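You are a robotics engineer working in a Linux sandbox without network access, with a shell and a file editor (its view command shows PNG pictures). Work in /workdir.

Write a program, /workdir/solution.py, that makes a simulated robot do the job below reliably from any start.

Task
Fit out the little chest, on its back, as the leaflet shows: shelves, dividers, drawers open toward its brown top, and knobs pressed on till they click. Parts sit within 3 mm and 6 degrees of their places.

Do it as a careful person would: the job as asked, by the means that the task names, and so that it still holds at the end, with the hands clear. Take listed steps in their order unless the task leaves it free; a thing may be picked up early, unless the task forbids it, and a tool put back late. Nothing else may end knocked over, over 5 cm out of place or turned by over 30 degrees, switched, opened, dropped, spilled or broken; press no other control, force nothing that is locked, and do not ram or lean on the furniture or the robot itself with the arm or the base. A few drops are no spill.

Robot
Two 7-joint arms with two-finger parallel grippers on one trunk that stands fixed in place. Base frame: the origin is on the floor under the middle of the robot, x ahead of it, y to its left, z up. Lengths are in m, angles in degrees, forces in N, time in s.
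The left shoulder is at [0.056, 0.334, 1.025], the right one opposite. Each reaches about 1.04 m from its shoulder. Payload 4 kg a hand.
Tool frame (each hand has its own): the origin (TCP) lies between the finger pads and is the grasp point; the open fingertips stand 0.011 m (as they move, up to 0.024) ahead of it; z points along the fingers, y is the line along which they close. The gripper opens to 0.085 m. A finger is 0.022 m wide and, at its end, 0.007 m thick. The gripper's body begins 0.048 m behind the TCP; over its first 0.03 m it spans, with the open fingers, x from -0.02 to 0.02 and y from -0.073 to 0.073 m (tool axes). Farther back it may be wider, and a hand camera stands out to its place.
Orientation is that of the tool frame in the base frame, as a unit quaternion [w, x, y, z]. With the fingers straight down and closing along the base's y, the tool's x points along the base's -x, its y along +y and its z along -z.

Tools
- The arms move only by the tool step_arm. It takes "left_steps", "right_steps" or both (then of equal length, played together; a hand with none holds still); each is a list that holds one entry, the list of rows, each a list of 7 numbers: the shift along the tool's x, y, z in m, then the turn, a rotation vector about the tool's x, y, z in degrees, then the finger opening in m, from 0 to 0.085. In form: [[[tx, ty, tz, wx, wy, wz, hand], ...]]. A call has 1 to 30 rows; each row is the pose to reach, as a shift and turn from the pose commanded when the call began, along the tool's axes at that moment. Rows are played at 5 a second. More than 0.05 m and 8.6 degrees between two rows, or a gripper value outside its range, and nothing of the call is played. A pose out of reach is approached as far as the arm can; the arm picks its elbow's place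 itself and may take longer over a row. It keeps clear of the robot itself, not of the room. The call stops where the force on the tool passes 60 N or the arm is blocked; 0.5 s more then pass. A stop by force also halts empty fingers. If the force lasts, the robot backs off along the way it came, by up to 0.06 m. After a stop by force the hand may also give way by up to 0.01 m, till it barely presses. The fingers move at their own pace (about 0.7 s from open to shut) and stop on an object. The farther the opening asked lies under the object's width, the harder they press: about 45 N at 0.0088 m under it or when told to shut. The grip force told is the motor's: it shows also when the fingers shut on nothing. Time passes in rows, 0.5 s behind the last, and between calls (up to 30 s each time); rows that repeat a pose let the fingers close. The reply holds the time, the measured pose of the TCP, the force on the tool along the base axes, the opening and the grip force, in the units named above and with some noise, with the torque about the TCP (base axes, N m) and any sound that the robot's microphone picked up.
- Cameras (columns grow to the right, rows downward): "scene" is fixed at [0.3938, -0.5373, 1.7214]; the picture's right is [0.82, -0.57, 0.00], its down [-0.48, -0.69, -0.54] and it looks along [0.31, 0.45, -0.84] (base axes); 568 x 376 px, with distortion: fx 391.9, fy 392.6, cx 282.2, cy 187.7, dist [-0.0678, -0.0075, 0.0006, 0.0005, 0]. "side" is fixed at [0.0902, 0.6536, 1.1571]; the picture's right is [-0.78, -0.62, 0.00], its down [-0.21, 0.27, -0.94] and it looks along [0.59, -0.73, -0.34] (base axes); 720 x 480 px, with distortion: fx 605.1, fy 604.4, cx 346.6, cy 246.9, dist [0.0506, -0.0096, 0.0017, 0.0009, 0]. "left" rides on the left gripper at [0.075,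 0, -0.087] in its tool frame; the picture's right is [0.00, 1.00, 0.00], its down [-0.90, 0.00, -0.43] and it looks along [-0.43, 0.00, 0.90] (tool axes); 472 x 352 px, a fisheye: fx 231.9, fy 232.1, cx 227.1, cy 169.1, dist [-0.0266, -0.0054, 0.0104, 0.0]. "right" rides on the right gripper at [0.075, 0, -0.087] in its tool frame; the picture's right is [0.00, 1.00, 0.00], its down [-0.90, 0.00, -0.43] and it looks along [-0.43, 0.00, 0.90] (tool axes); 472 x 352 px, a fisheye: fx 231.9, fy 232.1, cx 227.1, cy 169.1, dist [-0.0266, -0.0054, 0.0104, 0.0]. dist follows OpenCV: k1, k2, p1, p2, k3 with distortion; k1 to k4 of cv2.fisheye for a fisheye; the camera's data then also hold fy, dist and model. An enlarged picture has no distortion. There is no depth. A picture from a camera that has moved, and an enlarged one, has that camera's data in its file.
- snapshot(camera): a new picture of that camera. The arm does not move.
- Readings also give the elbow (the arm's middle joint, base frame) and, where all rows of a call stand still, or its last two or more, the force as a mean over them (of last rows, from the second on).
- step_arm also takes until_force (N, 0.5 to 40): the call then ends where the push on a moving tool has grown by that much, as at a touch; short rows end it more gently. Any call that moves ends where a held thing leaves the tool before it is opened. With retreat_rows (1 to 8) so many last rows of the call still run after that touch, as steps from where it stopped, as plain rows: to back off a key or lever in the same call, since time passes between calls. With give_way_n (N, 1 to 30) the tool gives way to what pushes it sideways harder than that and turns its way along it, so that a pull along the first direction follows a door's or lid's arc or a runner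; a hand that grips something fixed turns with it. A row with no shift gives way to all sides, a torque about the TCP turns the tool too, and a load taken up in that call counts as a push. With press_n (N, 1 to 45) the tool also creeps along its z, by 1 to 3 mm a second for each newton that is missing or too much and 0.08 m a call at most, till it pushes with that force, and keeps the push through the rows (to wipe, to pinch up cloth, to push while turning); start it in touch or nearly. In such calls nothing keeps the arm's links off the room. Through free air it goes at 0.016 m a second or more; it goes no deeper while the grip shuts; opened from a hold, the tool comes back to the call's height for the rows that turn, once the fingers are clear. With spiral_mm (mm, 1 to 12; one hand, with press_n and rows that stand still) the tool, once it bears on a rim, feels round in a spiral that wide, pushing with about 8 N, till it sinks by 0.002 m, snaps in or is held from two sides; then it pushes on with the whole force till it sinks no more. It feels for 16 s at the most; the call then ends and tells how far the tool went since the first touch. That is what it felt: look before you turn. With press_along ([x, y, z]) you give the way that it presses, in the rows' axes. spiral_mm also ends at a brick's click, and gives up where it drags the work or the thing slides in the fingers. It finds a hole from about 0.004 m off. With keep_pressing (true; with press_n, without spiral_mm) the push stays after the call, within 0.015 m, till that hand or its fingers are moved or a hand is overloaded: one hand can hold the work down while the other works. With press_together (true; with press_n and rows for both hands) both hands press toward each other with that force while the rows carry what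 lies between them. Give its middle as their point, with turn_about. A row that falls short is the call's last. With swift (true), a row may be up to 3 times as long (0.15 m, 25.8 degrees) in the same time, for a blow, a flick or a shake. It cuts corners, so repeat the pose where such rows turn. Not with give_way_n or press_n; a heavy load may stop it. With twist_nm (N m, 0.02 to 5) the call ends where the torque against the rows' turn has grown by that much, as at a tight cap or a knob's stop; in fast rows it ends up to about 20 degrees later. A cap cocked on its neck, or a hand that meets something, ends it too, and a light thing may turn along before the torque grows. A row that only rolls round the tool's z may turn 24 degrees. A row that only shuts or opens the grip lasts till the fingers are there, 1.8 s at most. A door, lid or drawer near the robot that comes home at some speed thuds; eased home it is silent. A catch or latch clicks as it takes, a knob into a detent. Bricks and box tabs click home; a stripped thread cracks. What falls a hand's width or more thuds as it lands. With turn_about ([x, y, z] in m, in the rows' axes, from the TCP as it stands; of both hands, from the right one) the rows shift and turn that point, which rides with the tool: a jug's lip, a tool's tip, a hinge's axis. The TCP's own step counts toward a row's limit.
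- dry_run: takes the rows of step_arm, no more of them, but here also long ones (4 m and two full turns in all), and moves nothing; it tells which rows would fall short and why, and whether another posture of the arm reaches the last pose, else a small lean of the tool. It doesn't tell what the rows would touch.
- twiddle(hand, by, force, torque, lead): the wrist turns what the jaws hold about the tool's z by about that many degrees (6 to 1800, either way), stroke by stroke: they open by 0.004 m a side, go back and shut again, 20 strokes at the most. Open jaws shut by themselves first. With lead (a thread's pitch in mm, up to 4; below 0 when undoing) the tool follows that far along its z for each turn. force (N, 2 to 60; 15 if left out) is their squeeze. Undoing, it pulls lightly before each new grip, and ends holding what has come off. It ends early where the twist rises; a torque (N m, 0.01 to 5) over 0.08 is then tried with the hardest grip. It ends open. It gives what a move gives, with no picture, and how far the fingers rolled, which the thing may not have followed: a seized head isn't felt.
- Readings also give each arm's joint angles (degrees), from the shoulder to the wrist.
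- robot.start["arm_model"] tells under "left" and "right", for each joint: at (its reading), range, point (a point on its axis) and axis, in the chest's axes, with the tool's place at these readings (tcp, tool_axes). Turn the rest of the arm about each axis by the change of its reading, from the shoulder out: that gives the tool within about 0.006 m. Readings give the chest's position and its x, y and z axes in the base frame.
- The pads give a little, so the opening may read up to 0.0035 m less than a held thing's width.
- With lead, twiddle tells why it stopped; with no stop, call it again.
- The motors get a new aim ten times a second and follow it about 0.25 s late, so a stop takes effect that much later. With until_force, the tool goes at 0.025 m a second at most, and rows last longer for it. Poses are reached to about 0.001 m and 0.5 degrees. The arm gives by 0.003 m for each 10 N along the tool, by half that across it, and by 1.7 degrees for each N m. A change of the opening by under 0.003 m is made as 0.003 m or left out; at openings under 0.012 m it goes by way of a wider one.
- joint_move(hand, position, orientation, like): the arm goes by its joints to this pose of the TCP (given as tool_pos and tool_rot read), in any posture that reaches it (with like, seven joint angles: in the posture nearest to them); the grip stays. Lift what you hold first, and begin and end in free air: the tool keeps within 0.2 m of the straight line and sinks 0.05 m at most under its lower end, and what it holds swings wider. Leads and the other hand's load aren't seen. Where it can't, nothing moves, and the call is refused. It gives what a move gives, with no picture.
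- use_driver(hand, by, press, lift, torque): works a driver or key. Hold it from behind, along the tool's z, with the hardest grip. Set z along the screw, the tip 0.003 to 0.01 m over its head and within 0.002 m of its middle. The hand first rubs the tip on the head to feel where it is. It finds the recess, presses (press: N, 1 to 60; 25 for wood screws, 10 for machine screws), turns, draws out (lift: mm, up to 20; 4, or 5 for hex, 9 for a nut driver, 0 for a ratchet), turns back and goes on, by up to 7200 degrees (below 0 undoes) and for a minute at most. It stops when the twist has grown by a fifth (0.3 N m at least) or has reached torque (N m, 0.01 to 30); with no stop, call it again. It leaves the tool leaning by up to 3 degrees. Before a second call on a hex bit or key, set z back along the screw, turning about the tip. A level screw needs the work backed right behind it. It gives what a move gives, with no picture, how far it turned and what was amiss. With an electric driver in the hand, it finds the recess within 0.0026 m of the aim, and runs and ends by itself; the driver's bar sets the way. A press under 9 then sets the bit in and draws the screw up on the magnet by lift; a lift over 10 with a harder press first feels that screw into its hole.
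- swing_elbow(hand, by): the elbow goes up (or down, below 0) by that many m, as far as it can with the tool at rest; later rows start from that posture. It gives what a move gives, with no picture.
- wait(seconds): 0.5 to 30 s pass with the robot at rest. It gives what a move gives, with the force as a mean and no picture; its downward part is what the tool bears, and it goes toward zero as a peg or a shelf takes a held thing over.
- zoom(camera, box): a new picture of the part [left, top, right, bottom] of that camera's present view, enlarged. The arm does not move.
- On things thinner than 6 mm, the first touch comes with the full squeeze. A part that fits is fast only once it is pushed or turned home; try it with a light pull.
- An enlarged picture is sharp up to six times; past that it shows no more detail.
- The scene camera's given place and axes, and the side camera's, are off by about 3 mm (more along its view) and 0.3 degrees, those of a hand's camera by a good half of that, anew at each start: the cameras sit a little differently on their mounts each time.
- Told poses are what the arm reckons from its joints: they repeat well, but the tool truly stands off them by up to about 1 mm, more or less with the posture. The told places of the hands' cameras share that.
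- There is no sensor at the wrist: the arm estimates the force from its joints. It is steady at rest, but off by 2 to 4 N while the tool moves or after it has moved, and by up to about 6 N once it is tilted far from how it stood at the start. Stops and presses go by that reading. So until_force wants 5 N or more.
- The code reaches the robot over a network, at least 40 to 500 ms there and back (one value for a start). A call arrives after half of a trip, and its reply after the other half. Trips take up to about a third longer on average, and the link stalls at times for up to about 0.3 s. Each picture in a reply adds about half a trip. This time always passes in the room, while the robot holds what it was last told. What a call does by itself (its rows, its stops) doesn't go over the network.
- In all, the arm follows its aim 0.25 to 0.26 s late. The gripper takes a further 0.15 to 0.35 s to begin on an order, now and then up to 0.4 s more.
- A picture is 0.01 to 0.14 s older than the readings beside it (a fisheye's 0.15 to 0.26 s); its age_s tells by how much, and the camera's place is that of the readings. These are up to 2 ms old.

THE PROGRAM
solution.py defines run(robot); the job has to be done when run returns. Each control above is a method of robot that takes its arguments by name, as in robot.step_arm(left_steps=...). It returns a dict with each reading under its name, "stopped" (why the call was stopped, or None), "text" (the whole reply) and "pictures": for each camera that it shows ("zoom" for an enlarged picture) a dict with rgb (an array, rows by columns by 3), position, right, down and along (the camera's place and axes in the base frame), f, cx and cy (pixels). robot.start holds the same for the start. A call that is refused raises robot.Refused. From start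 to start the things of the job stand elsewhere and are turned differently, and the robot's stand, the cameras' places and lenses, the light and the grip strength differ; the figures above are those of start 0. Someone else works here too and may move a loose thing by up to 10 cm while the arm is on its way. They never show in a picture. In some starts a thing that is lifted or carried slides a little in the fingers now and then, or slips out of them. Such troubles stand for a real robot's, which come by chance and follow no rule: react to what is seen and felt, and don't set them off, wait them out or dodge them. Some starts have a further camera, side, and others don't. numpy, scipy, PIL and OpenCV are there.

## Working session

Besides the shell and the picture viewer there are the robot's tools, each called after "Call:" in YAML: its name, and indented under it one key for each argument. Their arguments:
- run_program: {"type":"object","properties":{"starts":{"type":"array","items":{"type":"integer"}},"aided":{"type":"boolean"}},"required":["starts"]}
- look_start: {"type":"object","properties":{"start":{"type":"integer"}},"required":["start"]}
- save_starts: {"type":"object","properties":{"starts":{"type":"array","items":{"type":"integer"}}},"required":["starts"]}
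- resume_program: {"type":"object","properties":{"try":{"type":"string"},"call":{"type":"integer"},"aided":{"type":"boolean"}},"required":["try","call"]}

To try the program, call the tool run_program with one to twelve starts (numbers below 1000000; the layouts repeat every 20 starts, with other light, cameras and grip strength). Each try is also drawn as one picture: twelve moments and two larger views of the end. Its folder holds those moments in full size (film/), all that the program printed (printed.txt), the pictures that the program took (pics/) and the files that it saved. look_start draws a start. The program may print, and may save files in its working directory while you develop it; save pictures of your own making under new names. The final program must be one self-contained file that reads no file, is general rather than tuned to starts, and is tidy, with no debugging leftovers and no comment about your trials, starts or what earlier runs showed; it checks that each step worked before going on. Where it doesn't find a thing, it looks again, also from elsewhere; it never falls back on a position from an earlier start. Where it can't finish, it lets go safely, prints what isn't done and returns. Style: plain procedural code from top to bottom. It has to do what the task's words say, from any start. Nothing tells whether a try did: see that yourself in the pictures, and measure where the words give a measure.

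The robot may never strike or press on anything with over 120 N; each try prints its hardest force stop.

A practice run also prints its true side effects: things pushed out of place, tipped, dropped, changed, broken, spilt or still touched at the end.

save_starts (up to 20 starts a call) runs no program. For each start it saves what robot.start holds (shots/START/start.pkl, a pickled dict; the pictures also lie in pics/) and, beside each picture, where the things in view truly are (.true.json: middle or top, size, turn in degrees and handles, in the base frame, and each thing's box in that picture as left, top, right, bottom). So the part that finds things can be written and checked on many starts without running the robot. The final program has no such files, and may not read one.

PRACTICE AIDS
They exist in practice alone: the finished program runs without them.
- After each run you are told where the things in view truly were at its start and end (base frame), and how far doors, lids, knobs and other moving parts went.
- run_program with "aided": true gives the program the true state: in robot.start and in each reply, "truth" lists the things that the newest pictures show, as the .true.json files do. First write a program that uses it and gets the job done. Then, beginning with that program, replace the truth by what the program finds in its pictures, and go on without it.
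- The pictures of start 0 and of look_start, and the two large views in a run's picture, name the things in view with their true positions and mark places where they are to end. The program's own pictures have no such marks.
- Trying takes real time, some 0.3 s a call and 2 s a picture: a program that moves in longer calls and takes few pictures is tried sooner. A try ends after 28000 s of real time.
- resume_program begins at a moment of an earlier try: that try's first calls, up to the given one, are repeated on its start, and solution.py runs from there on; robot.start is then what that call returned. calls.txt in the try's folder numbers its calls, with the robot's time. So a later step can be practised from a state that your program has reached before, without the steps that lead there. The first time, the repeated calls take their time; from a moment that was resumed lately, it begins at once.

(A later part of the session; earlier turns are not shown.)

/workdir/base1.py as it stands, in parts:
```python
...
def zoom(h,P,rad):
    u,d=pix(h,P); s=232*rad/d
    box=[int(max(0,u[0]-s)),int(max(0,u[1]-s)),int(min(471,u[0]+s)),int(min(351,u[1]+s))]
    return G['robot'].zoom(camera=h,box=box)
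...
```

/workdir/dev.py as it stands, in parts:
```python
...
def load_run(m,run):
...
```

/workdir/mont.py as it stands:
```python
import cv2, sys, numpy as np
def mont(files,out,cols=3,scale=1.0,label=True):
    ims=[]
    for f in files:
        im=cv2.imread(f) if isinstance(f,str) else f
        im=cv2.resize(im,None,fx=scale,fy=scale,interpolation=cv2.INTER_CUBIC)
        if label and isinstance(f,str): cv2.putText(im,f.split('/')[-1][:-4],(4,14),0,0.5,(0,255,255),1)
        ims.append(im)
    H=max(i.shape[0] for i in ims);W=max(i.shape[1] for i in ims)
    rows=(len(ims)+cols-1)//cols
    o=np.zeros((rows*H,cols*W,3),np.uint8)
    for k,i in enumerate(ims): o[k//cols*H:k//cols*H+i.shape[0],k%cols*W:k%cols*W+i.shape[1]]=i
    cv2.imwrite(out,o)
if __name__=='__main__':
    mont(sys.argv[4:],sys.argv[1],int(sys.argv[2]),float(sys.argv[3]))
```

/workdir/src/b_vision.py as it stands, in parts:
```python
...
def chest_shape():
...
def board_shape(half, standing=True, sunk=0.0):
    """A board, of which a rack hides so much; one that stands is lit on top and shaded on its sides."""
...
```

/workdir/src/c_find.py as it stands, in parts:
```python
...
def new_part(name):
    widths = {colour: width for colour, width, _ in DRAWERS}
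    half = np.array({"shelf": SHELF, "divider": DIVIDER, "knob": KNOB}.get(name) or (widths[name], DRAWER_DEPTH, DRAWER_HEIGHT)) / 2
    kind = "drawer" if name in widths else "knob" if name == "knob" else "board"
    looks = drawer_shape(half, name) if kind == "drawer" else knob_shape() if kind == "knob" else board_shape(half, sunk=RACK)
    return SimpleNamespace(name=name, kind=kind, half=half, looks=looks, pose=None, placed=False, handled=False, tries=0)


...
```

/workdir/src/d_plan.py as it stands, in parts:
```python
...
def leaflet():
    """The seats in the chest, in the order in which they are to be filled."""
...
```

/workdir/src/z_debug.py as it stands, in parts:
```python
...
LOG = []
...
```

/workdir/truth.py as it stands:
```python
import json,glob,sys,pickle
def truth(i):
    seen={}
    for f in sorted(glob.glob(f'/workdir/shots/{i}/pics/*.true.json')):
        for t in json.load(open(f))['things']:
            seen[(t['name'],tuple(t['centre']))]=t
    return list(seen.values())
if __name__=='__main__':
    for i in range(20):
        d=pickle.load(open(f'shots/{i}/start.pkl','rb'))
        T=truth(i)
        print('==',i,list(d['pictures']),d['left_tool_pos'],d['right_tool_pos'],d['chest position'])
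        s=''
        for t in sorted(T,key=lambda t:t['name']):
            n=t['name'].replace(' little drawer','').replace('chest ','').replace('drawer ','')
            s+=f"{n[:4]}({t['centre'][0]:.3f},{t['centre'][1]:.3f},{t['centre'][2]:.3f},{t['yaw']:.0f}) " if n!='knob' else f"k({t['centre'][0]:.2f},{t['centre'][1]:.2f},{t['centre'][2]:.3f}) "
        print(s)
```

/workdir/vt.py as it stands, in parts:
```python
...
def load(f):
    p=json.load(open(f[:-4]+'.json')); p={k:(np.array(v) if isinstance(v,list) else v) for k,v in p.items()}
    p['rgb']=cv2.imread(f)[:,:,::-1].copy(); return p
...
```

```bash
cd /workdir; grep -v "    \. " runs/007_start6/log.txt | cut -c1-150 | awk '/stock/{next} {print}' | head -150
```

```text
[ 23   50.9 c  1.8] chest [580.    0.1 830.2] [ 0. -0. -0.] arm [-0.58 -0.18 -0.22] ['(0.18 0.21 0.78 | -0.04 0.07 0.04)', '(-0.40 0.16 -0.67 | -0.06 
[ 25   83.6 c 43.1] inspect shelf [665.7 245.  793. ] [-0.4  0.2 89.8] [(0.94, 1.32), (0.89, 1.31), (0.81, 1.2), (0.94, 1.32), (0.81, 1.2), (0.94, 1.3
[ 25   83.6 c 43.6] JOB shelf left cost 0.1 w6 tilt 0,0 seat [555.5   0.1 805.2] [  0.   0. -90.]
[ 28   94.3 c 43.7] take shelf backing 0.72 moved (-0.09 -0.44 0.49 | -0.43 0.20 0.22) flat True
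[ 37  106.1 c 43.9]    chest left backing 0.95 (0.18 0.16 0.13 | -0.01 0.00 -0.03)
[ 37  106.1 c 43.9]    chest right backing 0.95 (-0.43 0.49 1.11 | 0.04 -0.03 0.05)
[ 37  106.1 c 44.0]    hold shelf backing 0.85 (-0.91 0.59 -0.73 | 0.30 0.19 -0.10)
[ 38  108.6 c 44.0]    peck [0. 0. 0.] reached [-0.67 -0.37  0.   -0.1   0.11 -0.2 ]
[ 41  109.8 c 44.1]    chest left backing 0.96 (0.20 0.02 0.09 | -0.02 0.00 0.01)
[ 41  109.8 c 44.1]    chest right backing 0.94 (-0.13 0.56 1.14 | 0.05 -0.05 0.00)
[ 41  109.8 c 44.2]    hold shelf backing 0.85 (0.63 0.06 0.13 | 0.28 -0.15 0.16)
[ 41  109.8 c 44.2]    inside (0.30 -0.13 37.97 | 0.18 -0.04 -0.08)
[ 46  115.5 c 44.3]    chest left backing 0.97 (0.25 0.03 -0.15 | 0.01 -0.00 -0.02)
[ 46  115.5 c 44.3]    chest right backing 0.95 (-0.05 0.67 0.96 | 0.04 -0.03 0.01)
[ 46  115.5 c 44.4]    seated? shelf (1.51 -0.08 -0.39 | 0.58 -0.06 -0.03) [0.89 0.65]
[ 46  115.5 c 44.4] DONE shelf
[ 48  118.4 c 45.1] inspect shelf [715.7 244.7 793.3] [-0.5 -0.2 90.1] [(0.91, 1.35), (0.92, 1.35), (0.73, 1.24), (0.81, 1.27), (0.77, 1.16), (0.78, 1
[ 48  118.4 c 45.4] JOB shelf left cost 0.1 w6 tilt 1,0 seat [604.5   0.1 805.2] [  0.   0. -90.]
[ 50  121.7 c 45.4] take shelf backing 0.79 moved (-0.89 -0.52 0.03 | -0.48 -0.20 -0.28) flat True
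[ 57  129.9 c 45.6]    chest left backing 0.96 (0.05 -0.04 -0.33 | 0.01 -0.00 -0.02)
[ 57  129.9 c 45.6]    chest right backing 0.95 (-0.62 0.04 1.52 | 0.06 -0.03 0.03)
[ 57  129.9 c 45.7]    hold shelf backing 0.84 (0.26 0.76 -2.06 | 0.21 -0.24 -0.13)
[ 58  132.4 c 45.7]    peck [0. 0. 0.] reached [-0.08  0.68  0.72  0.21 -0.25  0.08]
[ 61  133.6 c 45.8]    chest left backing 0.96 (0.29 -0.11 0.19 | -0.00 -0.00 -0.01)
[ 61  133.6 c 45.8]    chest right backing 0.94 (-0.58 0.11 1.54 | 0.06 -0.03 0.04)
[ 61  133.6 c 45.9]    hold shelf backing 0.82 (0.01 0.21 0.64 | 0.16 0.03 -0.07)
[ 61  133.6 c 45.9]    inside (-0.14 0.34 38.24 | 0.36 -0.05 0.17)
[ 66  139.2 c 46.0]    chest left backing 0.97 (0.26 0.25 0.06 | 0.01 -0.01 -0.00)
[ 66  139.2 c 46.0]    chest right backing 0.97 (-0.29 0.34 1.28 | 0.05 -0.03 0.02)
[ 66  139.2 c 46.1]    seated? shelf (1.80 0.33 -0.36 | 0.78 0.02 0.14) [0.86 0.59]
[ 66  139.2 c 46.1] DONE shelf
[ 68  141.5 c 46.7] inspect divider [590.6 146.4 794.8] [-0.5  0.1  0.1] [(0.52, 0.92), (0.75, 1.09), (0.78, 1.08), (0.56, 0.88), (0.78, 1.08), (0.78,
[ 68  141.5 c 47.6] JOB divider left cost 0.0 w6 tilt 1,0 seat [629.   28.1 802.2] [ -0.   0. 180.]
[ 70  146.5 c 47.6] take divider backing 0.91 moved (0.63 1.46 2.00 | -0.54 0.13 0.02) flat True
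[ 77  153.7 c 47.8]    chest left backing 0.96 (-0.35 0.25 0.15 | 0.00 0.00 -0.01)
[ 77  153.7 c 47.8]    chest right backing 0.93 (-0.17 0.65 1.11 | 0.03 -0.01 -0.01)
[ 77  153.7 c 47.8]    hold divider backing 0.74 (0.29 -0.25 0.25 | 0.07 -0.54 0.09)
[ 78  156.2 c 47.9]    peck [0. 0. 0.] reached [ 0.18  0.25 -0.61 -0.03  0.04  0.25]
[ 81  157.4 c 47.9]    chest left backing 0.93 (-0.29 -0.08 0.44 | 0.00 -0.00 0.02)
[ 81  157.4 c 48.0]    chest right backing 0.93 (-0.09 0.61 1.16 | 0.03 -0.01 -0.02)
[ 81  157.4 c 48.0]    hold divider backing 0.73 (-0.33 -0.01 -0.07 | 0.02 0.50 0.02)
[ 81  157.4 c 48.0]    inside (-0.11 -0.06 43.33 | -0.01 0.53 0.23)
[ 83  161.9 c 48.1]    peck [0. 0. 0.] reached [-0.04  0.06 -0.51 -0.03  0.04  0.25]
[ 88  165.8 c 48.1]    chest left backing 0.94 (-0.48 -0.06 -0.09 | 0.00 0.00 -0.02)
[ 88  165.8 c 48.2]    chest right backing 0.94 (-0.14 0.52 1.18 | 0.04 -0.02 -0.01)
[ 88  165.8 c 48.2]    seated? divider (-0.32 -0.03 0.04 | 0.18 0.09 -0.15) [0.84 0.63]
[ 88  165.8 c 48.2] DONE divider
[ 90  168.2 c 48.8] inspect divider [589.7 191.4 794.9] [   0.2    0.1 -180. ] [(0.82, 1.31), (0.82, 1.31), (0.82, 1.31), (0.82, 1.31), (0.82, 1.31), 
[ 90  168.2 c 49.4] JOB divider left cost 0.0 w6 tilt 0,0 seat [580.    0.1 802.2] [ -0.   0. 180.]
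[ 92  171.3 c 49.4] take divider backing 0.91 moved (-0.53 1.56 1.69 | -0.26 -0.08 0.04) flat True
[ 99  178.9 c 49.5]    chest left backing 0.89 (-0.25 0.02 0.14 | -0.00 -0.00 0.00)
[ 99  178.9 c 49.6]    chest right backing 0.97 (-0.47 0.11 1.41 | 0.05 -0.02 -0.01)
[ 99  178.9 c 49.6]    hold divider backing 0.75 (0.56 -0.18 -0.23 | 0.06 -0.16 0.11)
[100  181.6 c 49.7]    peck [0. 0. 0.] reached [-0.07 -0.04 -0.15 -0.16 -0.28  0.02]
[103  182.8 c 49.7]    chest left backing 0.78 (-0.39 -0.14 0.01 | -0.00 0.00 -0.01)
[103  182.8 c 49.8]    chest right backing 0.96 (-0.50 0.12 1.51 | 0.05 -0.03 -0.02)
[103  182.8 c 49.8]    hold divider backing 0.73 (0.21 0.16 -0.38 | -0.00 0.24 0.01)
[103  182.8 c 49.8]    inside (-0.11 -0.04 43.91 | -0.16 -0.04 0.04)
[105  187.3 c 49.8]    peck [0. 0. 0.] reached [ 0.32  0.06 -0.15 -0.16 -0.28  0.02]
[110  191.2 c 49.9]    chest left backing 0.94 (-0.04 -0.02 0.25 | 0.00 -0.00 0.00)
[110  191.2 c 50.0]    chest right backing 0.96 (-0.63 -0.05 1.63 | 0.06 -0.03 0.00)
[110  191.2 c 50.0]    seated? divider (0.73 -0.04 0.03 | 0.37 0.01 0.03) [0.84 0.66]
[110  191.2 c 50.0] DONE divider
[112  193.7 c 50.6] inspect divider [589.7 236.4 794.7] [   0.4    0.1 -180. ] [(0.85, 1.32), (0.85, 1.32), (0.85, 1.32), (0.85, 1.32), (0.85, 1.32), 
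[112  193.7 c 50.9] JOB divider left cost 0.2 w6 tilt 8,8 seat [628.9 -27.9 802.2] [ -0.   0. 180.]
[114  196.5 c 51.0] take divider backing 0.80 moved (-0.55 1.62 1.83 | -0.39 -0.07 -0.02) flat True
[121  204.3 c 51.1]    chest left backing 0.95 (-0.09 -0.29 0.37 | 0.00 -0.00 0.01)
[121  204.3 c 51.2]    chest right backing 0.96 (-0.61 0.24 1.50 | 0.07 -0.03 0.03)
[121  204.3 c 51.2]    hold divider backing 0.73 (0.55 -0.13 0.00 | 0.04 -0.14 0.17)
[122  206.8 c 51.2]    peck [0. 0. 0.] reached [ 0.19 -0.06 -0.46 -0.09 -0.35 -0.14]
[125  208.0 c 51.3]    chest left backing 0.92 (-0.28 -0.15 0.32 | 0.00 -0.00 -0.01)
[125  208.0 c 51.3]    chest right backing 0.95 (-0.33 0.34 1.31 | 0.06 -0.04 0.01)
[125  208.0 c 51.4]    hold divider backing 0.71 (0.29 0.11 -0.10 | -0.01 -0.10 0.07)
[125  208.0 c 51.4]    inside (0.29 -0.03 43.58 | -0.10 -0.45 -0.05)
[127  212.5 c 51.4]    peck [0. 0. 0.] reached [ 0.2   0.05 -0.46 -0.09 -0.35 -0.14]
[132  216.4 c 51.5]    chest left backing 0.92 (-0.37 -0.09 0.01 | -0.00 -0.00 -0.01)
[132  216.4 c 51.5]    chest right backing 0.96 (-0.32 0.33 1.31 | 0.05 -0.04 0.01)
[132  216.4 c 51.6]    seated? divider (0.55 0.33 0.04 | 0.24 -0.11 -0.07) [0.85 0.64]
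[132  216.4 c 51.6] DONE divider
[134  218.7 c 52.6] inspect red [ 581.4 -284.8  800. ] [ -0.2  -0.1 -31.7] [(0.76, 0.89), (0.9, 0.87), (0.9, 0.87), (0.2, 0.36), (0.17, 0.31), (0.27, 
[134  218.7 c 52.7] JOB red right cost 0.7 w48 tilt 8,8 seat [629.   56.1 810.2] [  0.   0. -90.]
[136  226.1 c 52.7] take red backing 0.87 moved (-0.11 0.11 -0.61 | 0.28 0.06 0.12) flat True
[144  239.2 c 52.9]    chest right backing 0.89 (-0.63 -0.11 0.04 | 0.00 0.00 0.02)
[144  239.2 c 52.9]    chest left backing 0.82 (0.16 -0.53 0.25 | 0.01 -0.01 -0.03)
[144  239.2 c 53.0]    hold red backing 0.79 (0.00 -0.74 -0.98 | -0.17 -0.08 0.20)
[145  241.8 c 53.0]    peck [0. 0. 0.] reached [ 0.11  0.76 -0.44 -0.15  0.04 -0.01]
[148  242.9 c 53.1]    chest right backing 0.88 (-0.62 -0.29 0.28 | -0.00 -0.00 0.04)
[148  242.9 c 53.1]    chest left backing 0.80 (0.26 -0.59 0.26 | 0.01 -0.01 -0.03)
[148  242.9 c 53.2]    hold red backing 0.79 (0.20 0.25 0.23 | 0.23 -0.05 0.14)
[148  242.9 c 53.2]    inside (0.14 0.61 37.54 | 0.08 -0.01 0.12)
[153  248.4 c 53.3]    chest right backing 0.89 (-0.23 -0.13 -0.09 | 0.00 0.00 0.00)
[153  248.4 c 53.3]    chest left backing 0.84 (0.22 -0.46 0.34 | 0.01 -0.01 -0.02)
[153  248.4 c 53.5]    seated? red (0.51 0.24 0.73 | 0.42 -0.49 -0.24) [0.83 0.55 0.36]
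[153  248.4 c 53.5] DONE red
[155  251.1 c 54.5] inspect yellow [642.1 383.7 799.8] [-0.6 -0.1 31. ] [(0.82, 0.92), (0.82, 0.92), (0.82, 0.79), (0.35, 0.45), (0.33, 0.46), (0.25, 
[155  251.1 c 54.7] JOB yellow left cost 0.6 w42 tilt 1,0 seat [629.    0.1 810.2] [  0.   0. -90.]
[157  255.9 c 54.7] take yellow backing 0.88 moved (0.18 -0.20 -0.37 | 0.59 0.04 0.14) flat True
[165  270.7 c 54.9]    chest left backing 0.87 (0.30 0.27 0.06 | 0.00 -0.00 -0.00)
[165  270.7 c 54.9]    chest right backing 0.95 (-0.27 0.62 1.02 | 0.04 -0.01 -0.01)
[165  270.7 c 55.0]    hold yellow backing 0.75 (-0.99 0.54 -0.66 | -0.02 -0.04 0.09)
[166  273.2 c 55.0]    peck [0. 0. 0.] reached [ 0.21 -0.65 -0.2  -0.1   0.03 -0.04]
[169  274.4 c 55.1]    chest left backing 0.86 (0.07 0.24 0.05 | 0.00 0.00 -0.00)
[169  274.4 c 55.1]    chest right backing 0.94 (-0.21 0.59 1.14 | 0.04 -0.02 -0.02)
[169  274.4 c 55.2]    hold yellow backing 0.78 (0.10 -0.02 0.14 | 0.01 0.21 -0.09)
[169  274.4 c 55.2]    inside (0.14 0.01 38.74 | -0.17 0.16 -0.14)
[174  279.8 c 55.2]    chest left backing 0.89 (0.05 0.11 0.18 | 0.00 -0.00 0.01)
[174  279.8 c 55.3]    chest right backing 0.95 (-0.45 0.36 1.38 | 0.05 -0.03 0.01)
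[174  279.8 c 55.5]    seated? yellow (-0.01 -0.06 0.94 | 0.28 0.04 0.26) [0.81 0.51 0.36 0.45]
[174  279.8 c 55.5] DONE yellow
[178  290.7 c 56.2] inspect blue None [(0.25, 0.27), (0.28, 0.17), (0.35, 0.07), (0.31, 0.15), (0.2, 0.14), (0.29, 0.16)]
[180  293.5 c 57.2] inspect blue [ 614.8 -170.2  800.2] [-0.4  0.4 -0.2] [(0.79, 0.97), (0.88, 0.93), (0.6, 0.76), (0.44, 0.28), (0.46, 0.2), (0.53, 0
[182  297.5 c 58.2] inspect blue [ 614.2 -170.1  799.9] [-0.5  0.  -0.1] [(0.83, 1.01), (0.6, 0.93), (0.66, 0.84), (0.32, 0.15), (0.36, 0.16), (0.31, 
[182  297.5 c 58.3] JOB blue right cost 0.9 w42 tilt 0,0 seat [628.9 -55.9 810.2] [  0.   0. -90.]
[184  300.6 c 58.4] take blue backing 0.87 moved (0.42 -0.26 -0.36 | 0.45 -0.07 0.14) flat True
[191  310.6 c 58.6]    chest right backing 0.85 (-0.84 0.27 0.45 | 0.00 -0.00 0.02)
[191  310.6 c 58.6]    chest left backing 0.90 (0.17 -0.83 0.30 | 0.02 -0.01 -0.05)
[191  310.6 c 58.6]    hold blue backing 0.79 (0.65 -1.34 -0.65 | 0.10 -0.14 -0.06)
[192  313.1 c 58.7]    peck [0. 0. 0.] reached [-0.2   0.13  0.06 -0.07  0.17 -0.05]
[195  314.3 c 58.7]    chest right backing 0.82 (-0.35 0.04 0.42 | 0.00 -0.00 -0.01)
[195  314.3 c 58.8]    chest left backing 0.84 (0.11 -0.77 0.34 | 0.01 -0.01 -0.03)
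[195  314.3 c 58.8]    hold blue backing 0.82 (0.30 0.34 0.00 | 0.04 -0.30 -0.05)
[195  314.3 c 58.8]    inside (0.46 -0.00 37.89 | -0.19 -0.30 -0.08)
[200  319.7 c 58.9]    chest right backing 0.94 (-0.60 0.05 0.27 | -0.00 -0.00 -0.01)
[200  319.7 c 58.9]    chest left backing 0.85 (0.01 -0.57 0.47 | 0.00 -0.00 -0.01)
[200  319.7 c 59.1]    seated? blue (-0.31 0.08 0.74 | 0.43 -0.62 -0.17) [0.83 0.5  0.39 0.37]
[200  319.7 c 59.1] DONE blue
[202  322.9 c 60.3] inspect green [ 704.  -370.3  799.7] [ -0.2  -0.  -67.2] [(0.74, 1.06), (0.86, 1.07), (0.74, 1.06), (0.29, 0.01), (0.35, -0.01), (
[202  322.9 c 60.5] JOB green right cost 1.6 w42 tilt 0,0 seat [580.   42.1 810.2] [  0.   0. -90.]
[205  333.8 c 60.5] take green backing 0.86 moved (-0.20 0.69 -0.34 | 0.26 0.12 0.01) flat True
[212  343.1 c 60.7]    chest right backing 0.77 (-0.30 -0.22 0.05 | -0.00 -0.00 0.01)
[212  343.1 c 60.8]    chest left backing 0.82 (-0.14 -0.22 0.67 | -0.01 -0.02 -0.04)
[212  343.1 c 60.8]    hold green backing 0.80 (0.73 -0.82 -0.48 | -0.07 -0.22 -0.04)
[213  345.7 c 60.9]    peck [0. 0. 0.] reached [ 0.53 -0.42 -0.51 -0.07 -0.22 -0.17]
[216  346.9 c 60.9]    chest right backing 0.76 (-0.10 -0.18 0.47 | 0.00 0.00 0.00)
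[216  346.9 c 61.0]    chest left backing 0.78 (0.09 -0.79 0.25 | 0.01 -0.01 -0.04)
[216  346.9 c 61.0]    hold green backing 0.80 (0.16 0.21 0.41 | 0.07 -0.47 -0.04)
[216  346.9 c 61.0]    inside (0.88 -0.56 38.08 | -0.08 -0.78 -0.21)
[221  352.0 c 61.1]    chest right backing 0.84 (-0.02 0.18 0.90 | -0.01 -0.00 0.02)
[221  352.0 c 61.2]    chest left backing 0.81 (-0.16 -0.20 0.76 | -0.01 -0.01 -0.03)
[221  352.0 c 61.5]    seated? green (0.69 0.79 0.80 | 0.50 -0.23 0.22) [0.84 0.84 0.44 0.48 0.36 0.31]
[221  352.0 c 61.5] DONE green
[223  355.5 c 62.8] inspect pink [ 520.  -185.2  799.3] [  0.4  -0.  -89.9] [(0.86, 1.15), (0.86, 1.15), (0.8, 1.04), (0.28, 0.37), (0.41, 0.54), (0.3
[223  355.5 c 63.0] JOB pink right cost 1.1 w42 tilt 0,0 seat [579.9 -41.9 810.2] [  0.   0. -90.]
[225  359.7 c 63.1] take pink backing 0.85 moved (-0.40 -0.41 0.22 | -0.37 0.10 -0.21) flat True
[233  369.1 c 63.3]    chest right backing 0.94 (-0.34 -0.24 0.22 | -0.00 -0.00 -0.02)
[233  369.1 c 63.3]    chest left backing 0.93 (-0.05 -0.37 0.51 | 0.00 -0.00 -0.03)
[233  369.1 c 63.4]    hold pink backing 0.79 (0.02 -0.96 -0.55 | 0.11 0.22 -0.04)
[234  371.6 c 63.4]    peck [0. 0. 0.] reached [-0.73 -0.22  2.84 -0.14  0.46  0.01]
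[235  373.4 c 63.4]    peck [ 0.31  0.24 -0.09] reached [-0.23  0.28  3.04 -0.14  0.46  0.01]
[236  375.2 c 63.4]    peck [ 0.52 -0.16 -0.04] reached [-0.28 -0.07  3.04 -0.05  0.38  0.01]
```

View /workdir/runs/007_start0/film.png

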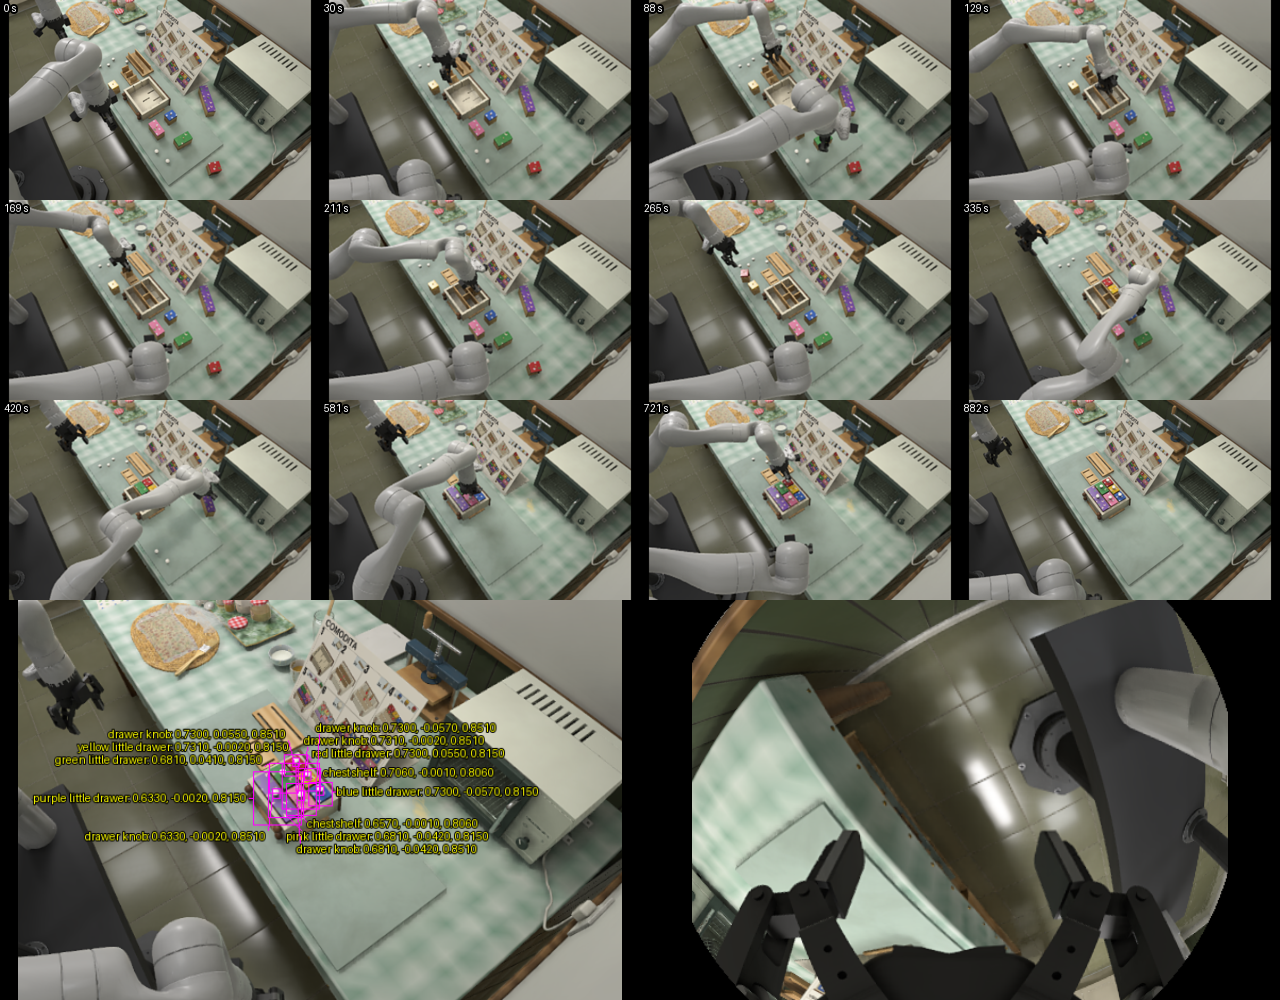

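```bash
cd /workdir && grep -n "DONE purple" runs/007_start0/log.txt; awk '/DONE purple/{f=1} f' runs/007_start0/log.txt | grep -v "view\|chest [lr]" | sed 's/ q \[.*\] ey[-0-9.]*//' | cut -c1-260 | head -48; grep -h "JOB\|LOST\|None" runs/007_start0/log.txt | cut -c1-110
```

```text
477:[283  464.5 c 70.7] DONE purple
[283  464.5 c 70.7] DONE purple
[284  468.2 c 70.8]    . r n10 [ 0.582 -0.329  0.894] err [0.6 0.1 0.1] 0.5 F [0.8, 2.9, -0.3] M [-0.5, 0.53, 0.03] w85.3   
[285  468.2 c 71.2] inspect knob [ 579.5 -332.8  779.3] [ 0.5 -0.7 -0. ] [(0.57, 1.2), (0.73, 1.01), (0.4, 1.02), (0.33, 1.03), (0.37, 0.71), (0.56, 1.17)]
[285  468.2 c 72.0] JOB knob right cost 0.0 w18 tilt 1,0 seat [631.5  -0.9 849.7] [   0.    -0.  -150.1]
[286  472.1 c 72.0]    . r n9 [ 0.58  -0.333  0.83 ] err [ 0.5 -0.3  0.3] 0.1 F [1.9, 1.7, 0.8] M [-0.33, 0.59, 0.04] w31.9   
[287  472.1 c 72.1] take knob backing 0.68 moved (0.71 0.91 -0.86 | 0.32 -0.85 2.22) flat True
[288  473.2 c 72.1]    . r n1 [ 0.579 -0.333  0.816] err [ 0.3  0.3 -0.5] 0.3 F [0.8, -0.7, 0.1] M [0.02, 0.38, -0.1] w31.9   
[289  474.8 c 72.1]    . r n5 [ 0.579 -0.334  0.799] err [-0.3  0.  -0.3] 0.3 F [0.1, 0.4, -0.3] M [-0.09, 0.22, 0.08] w31.9  {'until_force': 10} 
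[290  476.2 c 72.1]    . r n1 [ 0.579 -0.334  0.8  ] err [-0.3 -0.5  0.8] 0.3 F [-0.3, 1.0, 1.1] M [-0.29, 0.21, -0.07] w18.1 T  
[291  477.6 c 72.1]    . r n4 [ 0.579 -0.334  0.815] err [-0.4 -0.3  0.2] 0.3 F [-0.2, -0.2, -0.1] M [0.07, 0.19, -0.12] w18.1   
[292  480.5 c 72.1]    . r n11 [ 0.631 -0.001  0.898] err [-0.2  0.3 -0.1] 0.1 F [1.4, -0.7, 0.4] M [-0.15, 0.52, 0.1] w18.1   
[294  480.5 c 72.3]    hold knob backing 0.78 (-1.24 0.88 0.72 | -0.02 0.70 0.00)
[294  480.5 c 72.3]    host purple backing 0.81 [ 1.  -1.1  0.5]
[295  483.4 c 72.4]    . r n8 [ 0.631 -0.001  0.874] err [ 0.2  0.3 -0.4] 0.2 F [1.7, 1.7, -0.3] M [0.11, 0.5, 0.12] w18.1 T  
[295  483.4 c 72.4]    peck [0. 0. 0.] reached [-0.32 -0.29 -0.42 -0.2   0.04  0.  ]
[296  486.0 c 72.4]    . r n10 [ 0.632 -0.001  0.872] err [ 0.8  0.4 10.7] 0.3 F [-2.1, 0.0, 13.9] M [-0.16, 0.43, 0.06] w18.1 T {'until_force': 16} ['heard: snap']
[297  487.7 c 72.4]    . r n5 [ 0.632 -0.001  0.872] err [ 0.8  0.6 15.6] 0.6 F [-4.1, -1.7, 20.1] M [-0.09, 0.66, 0.06] w17.6 T {'until_force': 26} 
[298  489.3 c 72.4]    . r n5 [ 0.632 -0.001  0.872] err [ 0.9  0.9 20.5] 0.7 F [-6.1, -3.2, 26.4] M [-0.09, 0.78, 0.06] w17.6 T {'until_force': 36} 
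[299  491.4 c 72.4]    . r n1 [ 0.632 -0.001  0.872] err [ 0.8  0.7 20.5] 0.6 F [2.0, 0.0, -0.7] M [-0.01, 0.64, -0.17] w25.2 T  
[300  493.2 c 72.4]    . r n6 [ 0.631 -0.002  0.886] err [ 0.4 -0.2 -0.3] 0.1 F [1.1, -0.5, 0.2] M [-0.08, 0.45, -0.08] w25.2   
[302  493.2 c 72.6]    seated? knob (0.64 -0.23 0.51 | -0.08 0.36 0.00) [0.8  0.61]
[303  495.3 c 72.6]    . r n4 [ 0.632 -0.002  0.899] err [ 0.   0.1 -0.3] 0.3 F [1.0, 2.0, -0.5] M [-0.44, 0.37, -0.01] w0.0   
[304  499.3 c 72.6]    . r n17 [ 0.633 -0.002  0.884] err [0.7 0.1 8.8] 0.3 F [-3.5, -1.8, 12.4] M [-0.37, 0.26, 0.17] w0.0 T {'until_force': 16} 
[305  501.0 c 72.6]    . r n5 [ 0.633 -0.002  0.884] err [ 1.1  0.2 13.8] 0.3 F [-5.4, -2.2, 18.1] M [-0.52, 0.28, 0.09] w0.0 T {'until_force': 26} 
[306  502.6 c 72.6]    . r n5 [ 0.633 -0.002  0.884] err [ 0.9  0.3 18.7] 0.5 F [-5.4, -1.6, 23.9] M [-0.58, 0.45, 0.0] w0.0 T {'until_force': 36} 
[307  504.7 c 72.6]    . r n7 [ 0.632 -0.002  0.905] err [ 0.3 -0.  -0.1] 0.2 F [0.5, -0.2, -1.0] M [-0.09, 0.44, -0.08] w0.0   
[308  506.1 c 72.6]    . r n1 [ 0.632 -0.002  0.905] err [ 0.2 -0.  -0.1] 0.2 F [0.4, -0.1, -1.2] M [-0.1, 0.43, -0.08] w39.9   
[310  506.1 c 72.8]    seated? knob (0.31 -0.31 0.85 | -0.07 0.16 -0.00) [0.78 0.78]
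[311  508.2 c 72.9]    . r n2 [ 0.632 -0.002  0.9  ] err [0.1 0.3 0.2] 0.2 F [-0.1, 0.2, 0.3] M [-0.04, 0.34, -0.12] w0.0   
[312  512.3 c 72.9]    . r n17 [ 0.632 -0.002  0.884] err [0.3 0.3 8.7] 0.4 F [-3.0, -2.1, 11.6] M [-0.11, 0.29, 0.08] w0.0 T {'until_force': 16} 
[313  513.9 c 72.9]    . r n5 [ 0.633 -0.001  0.884] err [ 0.5  0.4 13.7] 0.6 F [-4.3, -2.7, 18.3] M [-0.25, 0.66, 0.09] w0.0 T {'until_force': 26} 
[314  515.5 c 72.9]    . r n5 [ 0.632 -0.001  0.884] err [ 0.4  0.4 18.6] 0.8 F [-5.8, -3.1, 24.6] M [-0.26, 0.69, 0.08] w0.0 T {'until_force': 36} 
[315  517.7 c 72.9]    . r n7 [ 0.632 -0.002  0.905] err [-0.  -0.4 -0.6] 0.2 F [1.0, 0.2, 1.1] M [-0.17, 0.3, -0.19] w0.0   
[316  519.1 c 72.9]    . r n1 [ 0.632 -0.002  0.905] err [-0.1 -0.3 -0.4] 0.2 F [0.9, 0.3, 1.1] M [-0.18, 0.29, -0.19] w39.9   
[318  519.1 c 73.1]    seated? knob (0.05 -0.26 0.86 | -0.03 0.24 -0.00) [0.78 0.77]
[319  521.2 c 73.1]    . r n2 [ 0.633 -0.002  0.9  ] err [0.3 0.2 0.3] 0.4 F [-0.4, 0.3, 0.6] M [-0.08, 0.21, 0.03] w0.0   
[320  525.2 c 73.1]    . r n17 [ 0.633 -0.002  0.884] err [0.3 0.1 8.8] 0.2 F [-3.6, -2.3, 11.5] M [-0.29, 0.37, 0.07] w0.0 T {'until_force': 16} 
[321  526.9 c 73.1]    . r n5 [ 0.633 -0.002  0.884] err [ 0.2  0.1 13.7] 0.3 F [-3.8, -2.4, 17.3] M [-0.24, 0.5, -0.04] w0.0 T {'until_force': 26} 
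[322  528.5 c 73.1]    . r n5 [ 0.633 -0.002  0.884] err [ 0.2  0.2 18.7] 0.5 F [-4.9, -4.2, 23.2] M [-0.27, 0.54, -0.02] w0.0 T {'until_force': 36} 
[323  530.6 c 73.1]    . r n7 [ 0.632 -0.002  0.906] err [-0.2  0.1  0.1] 0.3 F [1.2, -0.2, 0.1] M [0.06, 0.4, 0.0] w0.0   
[324  531.8 c 73.1]    . r n1 [ 0.632 -0.002  0.906] err [-0.1  0.1  0.1] 0.2 F [1.3, -0.2, 0.0] M [0.05, 0.41, 0.0] w39.9   
[324  531.8 c 73.1] DONE knob
[325  534.4 c 73.2]    . r n9 [ 0.567 -0.264  0.894] err [-0.2 -0.7 -0.2] 0.2 F [1.2, 2.1, 0.3] M [-0.47, 0.45, 0.0] w85.3   
[326  534.4 c 73.6] inspect knob [ 564.5 -266.7  779.8] [ 0.7 -0.7 -0. ] [(0.57, 1.18), (0.73, 1.03), (0.29, 0.94), (0.43, 0.82), (0.37, 0.71), (0.48, 0.95)]
[326  534.4 c 74.4] JOB knob right cost 0.3 w18 tilt 8,8 seat [680.4 -43.  849.7] [   0.    -0.  -150.1]
[327  539.9 c 74.4]    . r n18 [ 0.563 -0.264  0.83 ] err [-0.1 -0.   0. ] 0.3 F [-0.6, 1.2, 0.6] M [-0.25, 0.16, -0.08] w31.9   
[328  539.9 c 74.4] take knob backing 0.71 moved (-0.85 0.92 -1.39 | 0.96 0.23 -0.14) flat True
[329  541.0 c 74.4]    . r n1 [ 0.563 -0.265  0.817] err [-0.2  0.3  0.2] 0.3 F [-2.3, 1.1, 0.0] M [-0.34, -0.15, 0.09] w31.9   
[ 24   81.6 c 44.0] JOB shelf left cost 1.1 w6 tilt 9,8 seat [656.   -0.9 805.7] [ -0.   -0.  -90.1]
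[ 45  110.2 c 45.6] JOB shelf left cost 4.1 w6 tilt 19,16 seat [705.   -1.  805.7] [ -0.   -0.  -90.1]
[ 65  135.2 c 47.6] JOB divider left cost 0.3 w6 tilt 8,8 seat [680.5  -1.  802.7] [-0.   0.  -0.1]
[ 87  164.6 c 49.3] JOB divider left cost 0.7 w6 tilt 16,16 seat [729.5  27.  802.7] [-0.   0.  -0.1]
[109  194.0 c 50.8] JOB divider left cost 1.2 w6 tilt 16,16 seat [729.4 -29.  802.7] [-0.   0.  -0.1]
[132  230.0 c 54.5] JOB red right cost 7.3 w42 tilt 16,16 STAGE [570.5 259.  799.2] [   0.    0. -120.]
[148  264.7 c 55.8] JOB red left cost 1.3 w48 tilt 9,8 seat [729.5  55.  810.7] [ -0.   -0.  -90.1]
[168  293.9 c 57.7] JOB yellow right cost 2.2 w48 tilt 15,16 seat [729.5  -1.  810.7] [ -0.   -0.  -90.1]
[190  327.7 c 59.6] JOB blue right cost 1.9 w48 tilt 8,8 seat [729.4 -57.  810.7] [ -0.   -0.  -90.1]
[211  358.8 c 62.0] JOB green right cost 3.2 w76 tilt 8,8 seat [680.5  41.  810.7] [ -0.   -0.  -90.1]
[231  387.2 c 64.4] JOB pink right cost 1.8 w42 tilt 8,8 seat [680.4 -43.  810.7] [ -0.   -0.  -90.1]
[251  413.8 c 68.2] JOB purple right cost 14.8 w6 tilt 35,35 STAGE [ 730.5 -281.   799.2] [  0.   0. 180.]
[265  439.7 c 69.6] JOB purple right cost 1.3 w42 tilt 1,0 seat [631.5  -0.9 810.7] [ -0.   -0.  -90.1]
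[285  468.2 c 72.0] JOB knob right cost 0.0 w18 tilt 1,0 seat [631.5  -0.9 849.7] [   0.    -0.  -150.1]
[326  534.4 c 74.4] JOB knob right cost 0.3 w18 tilt 8,8 seat [680.4 -43.  849.7] [   0.    -0.  -150.1]
[367  602.7 c 76.8] JOB knob left cost 0.2 w18 tilt 7,8 seat [680.5  41.  849.7] [  0.    0.  149.9]
[410  677.9 c 79.0] JOB knob left cost 0.5 w18 tilt 8,8 seat [729.5  55.  849.7] [  0.   -0.  164.9]
[451  743.1 c 81.3] JOB knob left cost 4.3 w18 tilt 16,16 seat [729.5  -1.  849.7] [  0.    0.  149.9]
[492  811.0 c 83.3] JOB knob left cost 3.2 w18 tilt 15,16 seat [729.4 -57.  849.7] [  0.    0.  149.9]
```

```bash
cd /workdir && cat >> dev.py <<'E'
def restore(m,run):
    V,d=load_run(m,run); S=m.S
    S.mount_error,S.arm_error,S.chest,S.bench=d['mount_error'],d['arm_error'],d['chest'],d['bench']
    S.chest_looks=m.chest_shape(); S.seats=m.leaflet(); S.parts=[m.new_part(x.name) for x in S.seats]
    m.LOG.append(sys.stdout)
    return V
def at_view(m,v):
    S=m.S; S.racks=list(v.racks)
    for p,(n,pose,placed,handled) in zip(S.parts,v.parts):
        p.pose,p.placed,p.handled=pose,placed,handled
        if p.kind=='board': p.looks=m.board_shape(p.half,sunk=0 if handled else m.RACK)
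    S.load={h:l and SimpleNamespace(part=S.parts[l[0]],hold=l[1],width=l[2]) for h,l in v.load.items()}
    S.reading={'time':0}
    for h in m.HANDS:
        q=m.Rotation.from_matrix(v.tools[h][:3,:3]).as_quat()
        S.reading.update({h+'_tool_pos':v.tools[h][:3,3]-S.arm_error[h],h+'_tool_rot':[q[3],*q[:3]],h+'_grip_width':v.widths[h]})
    S.aim={h:v.tools[h] for h in m.HANDS}
def show(run,idx,cols=3,scale=1.3,out='v/a.png'):
    files=sorted(glob.glob(f'/workdir/runs/{run}/pics/*zoom.png'),key=lambda f:int(f.split('/')[-1].split('_')[0]))
    ims=[]
    for i in idx:
        im=cv2.resize(cv2.imread(files[i]),None,fx=scale,fy=scale,interpolation=cv2.INTER_CUBIC); cv2.putText(im,str(i),(5,20),0,.7,(0,0,255),2); ims.append(im)
    mont(ims,out,cols)
if __name__=='__main__':
    show(sys.argv[1],list(map(int,sys.argv[2:])))
E
grep -B3 "seated? green\|hold pink" runs/007_start6/log.txt | grep view | head; grep -n "\] *\. view" runs/007_start6/log.txt | awk '$2>=216 && $2<=234' | cut -c1-60
```

```text
[221  352.0 c 61.1]    . view 82 left f1521
[233  369.1 c 63.2]    . view 86 left f1527
[247  390.7 c 63.5]    . view 88 left f1527
[261  412.4 c 63.8]    . view 90 left f1527
[274  436.8 c 64.2]    . view 91 right f498
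[289  459.6 c 65.7]    . view 95 left f1524
[303  481.2 c 65.9]    . view 97 left f1527
[317  502.8 c 66.2]    . view 99 left f1527
[330  527.1 c 66.6]    . view 100 right f487
[345  550.0 c 68.2]    . view 104 left f1527
223:[131  216.4 c 51.4]    . view 47 left f415
224:[132  216.4 c 51.4]    . view 48 right f1655
230:[134  218.7 c 51.7]    . view 49 right f706
234:[136  226.1 c 52.7]    . view 50 right f681
```

```bash
cd /workdir && python3 dev.py 007_start6 77 79 81 82 85 86
```

```text
(no output)
```

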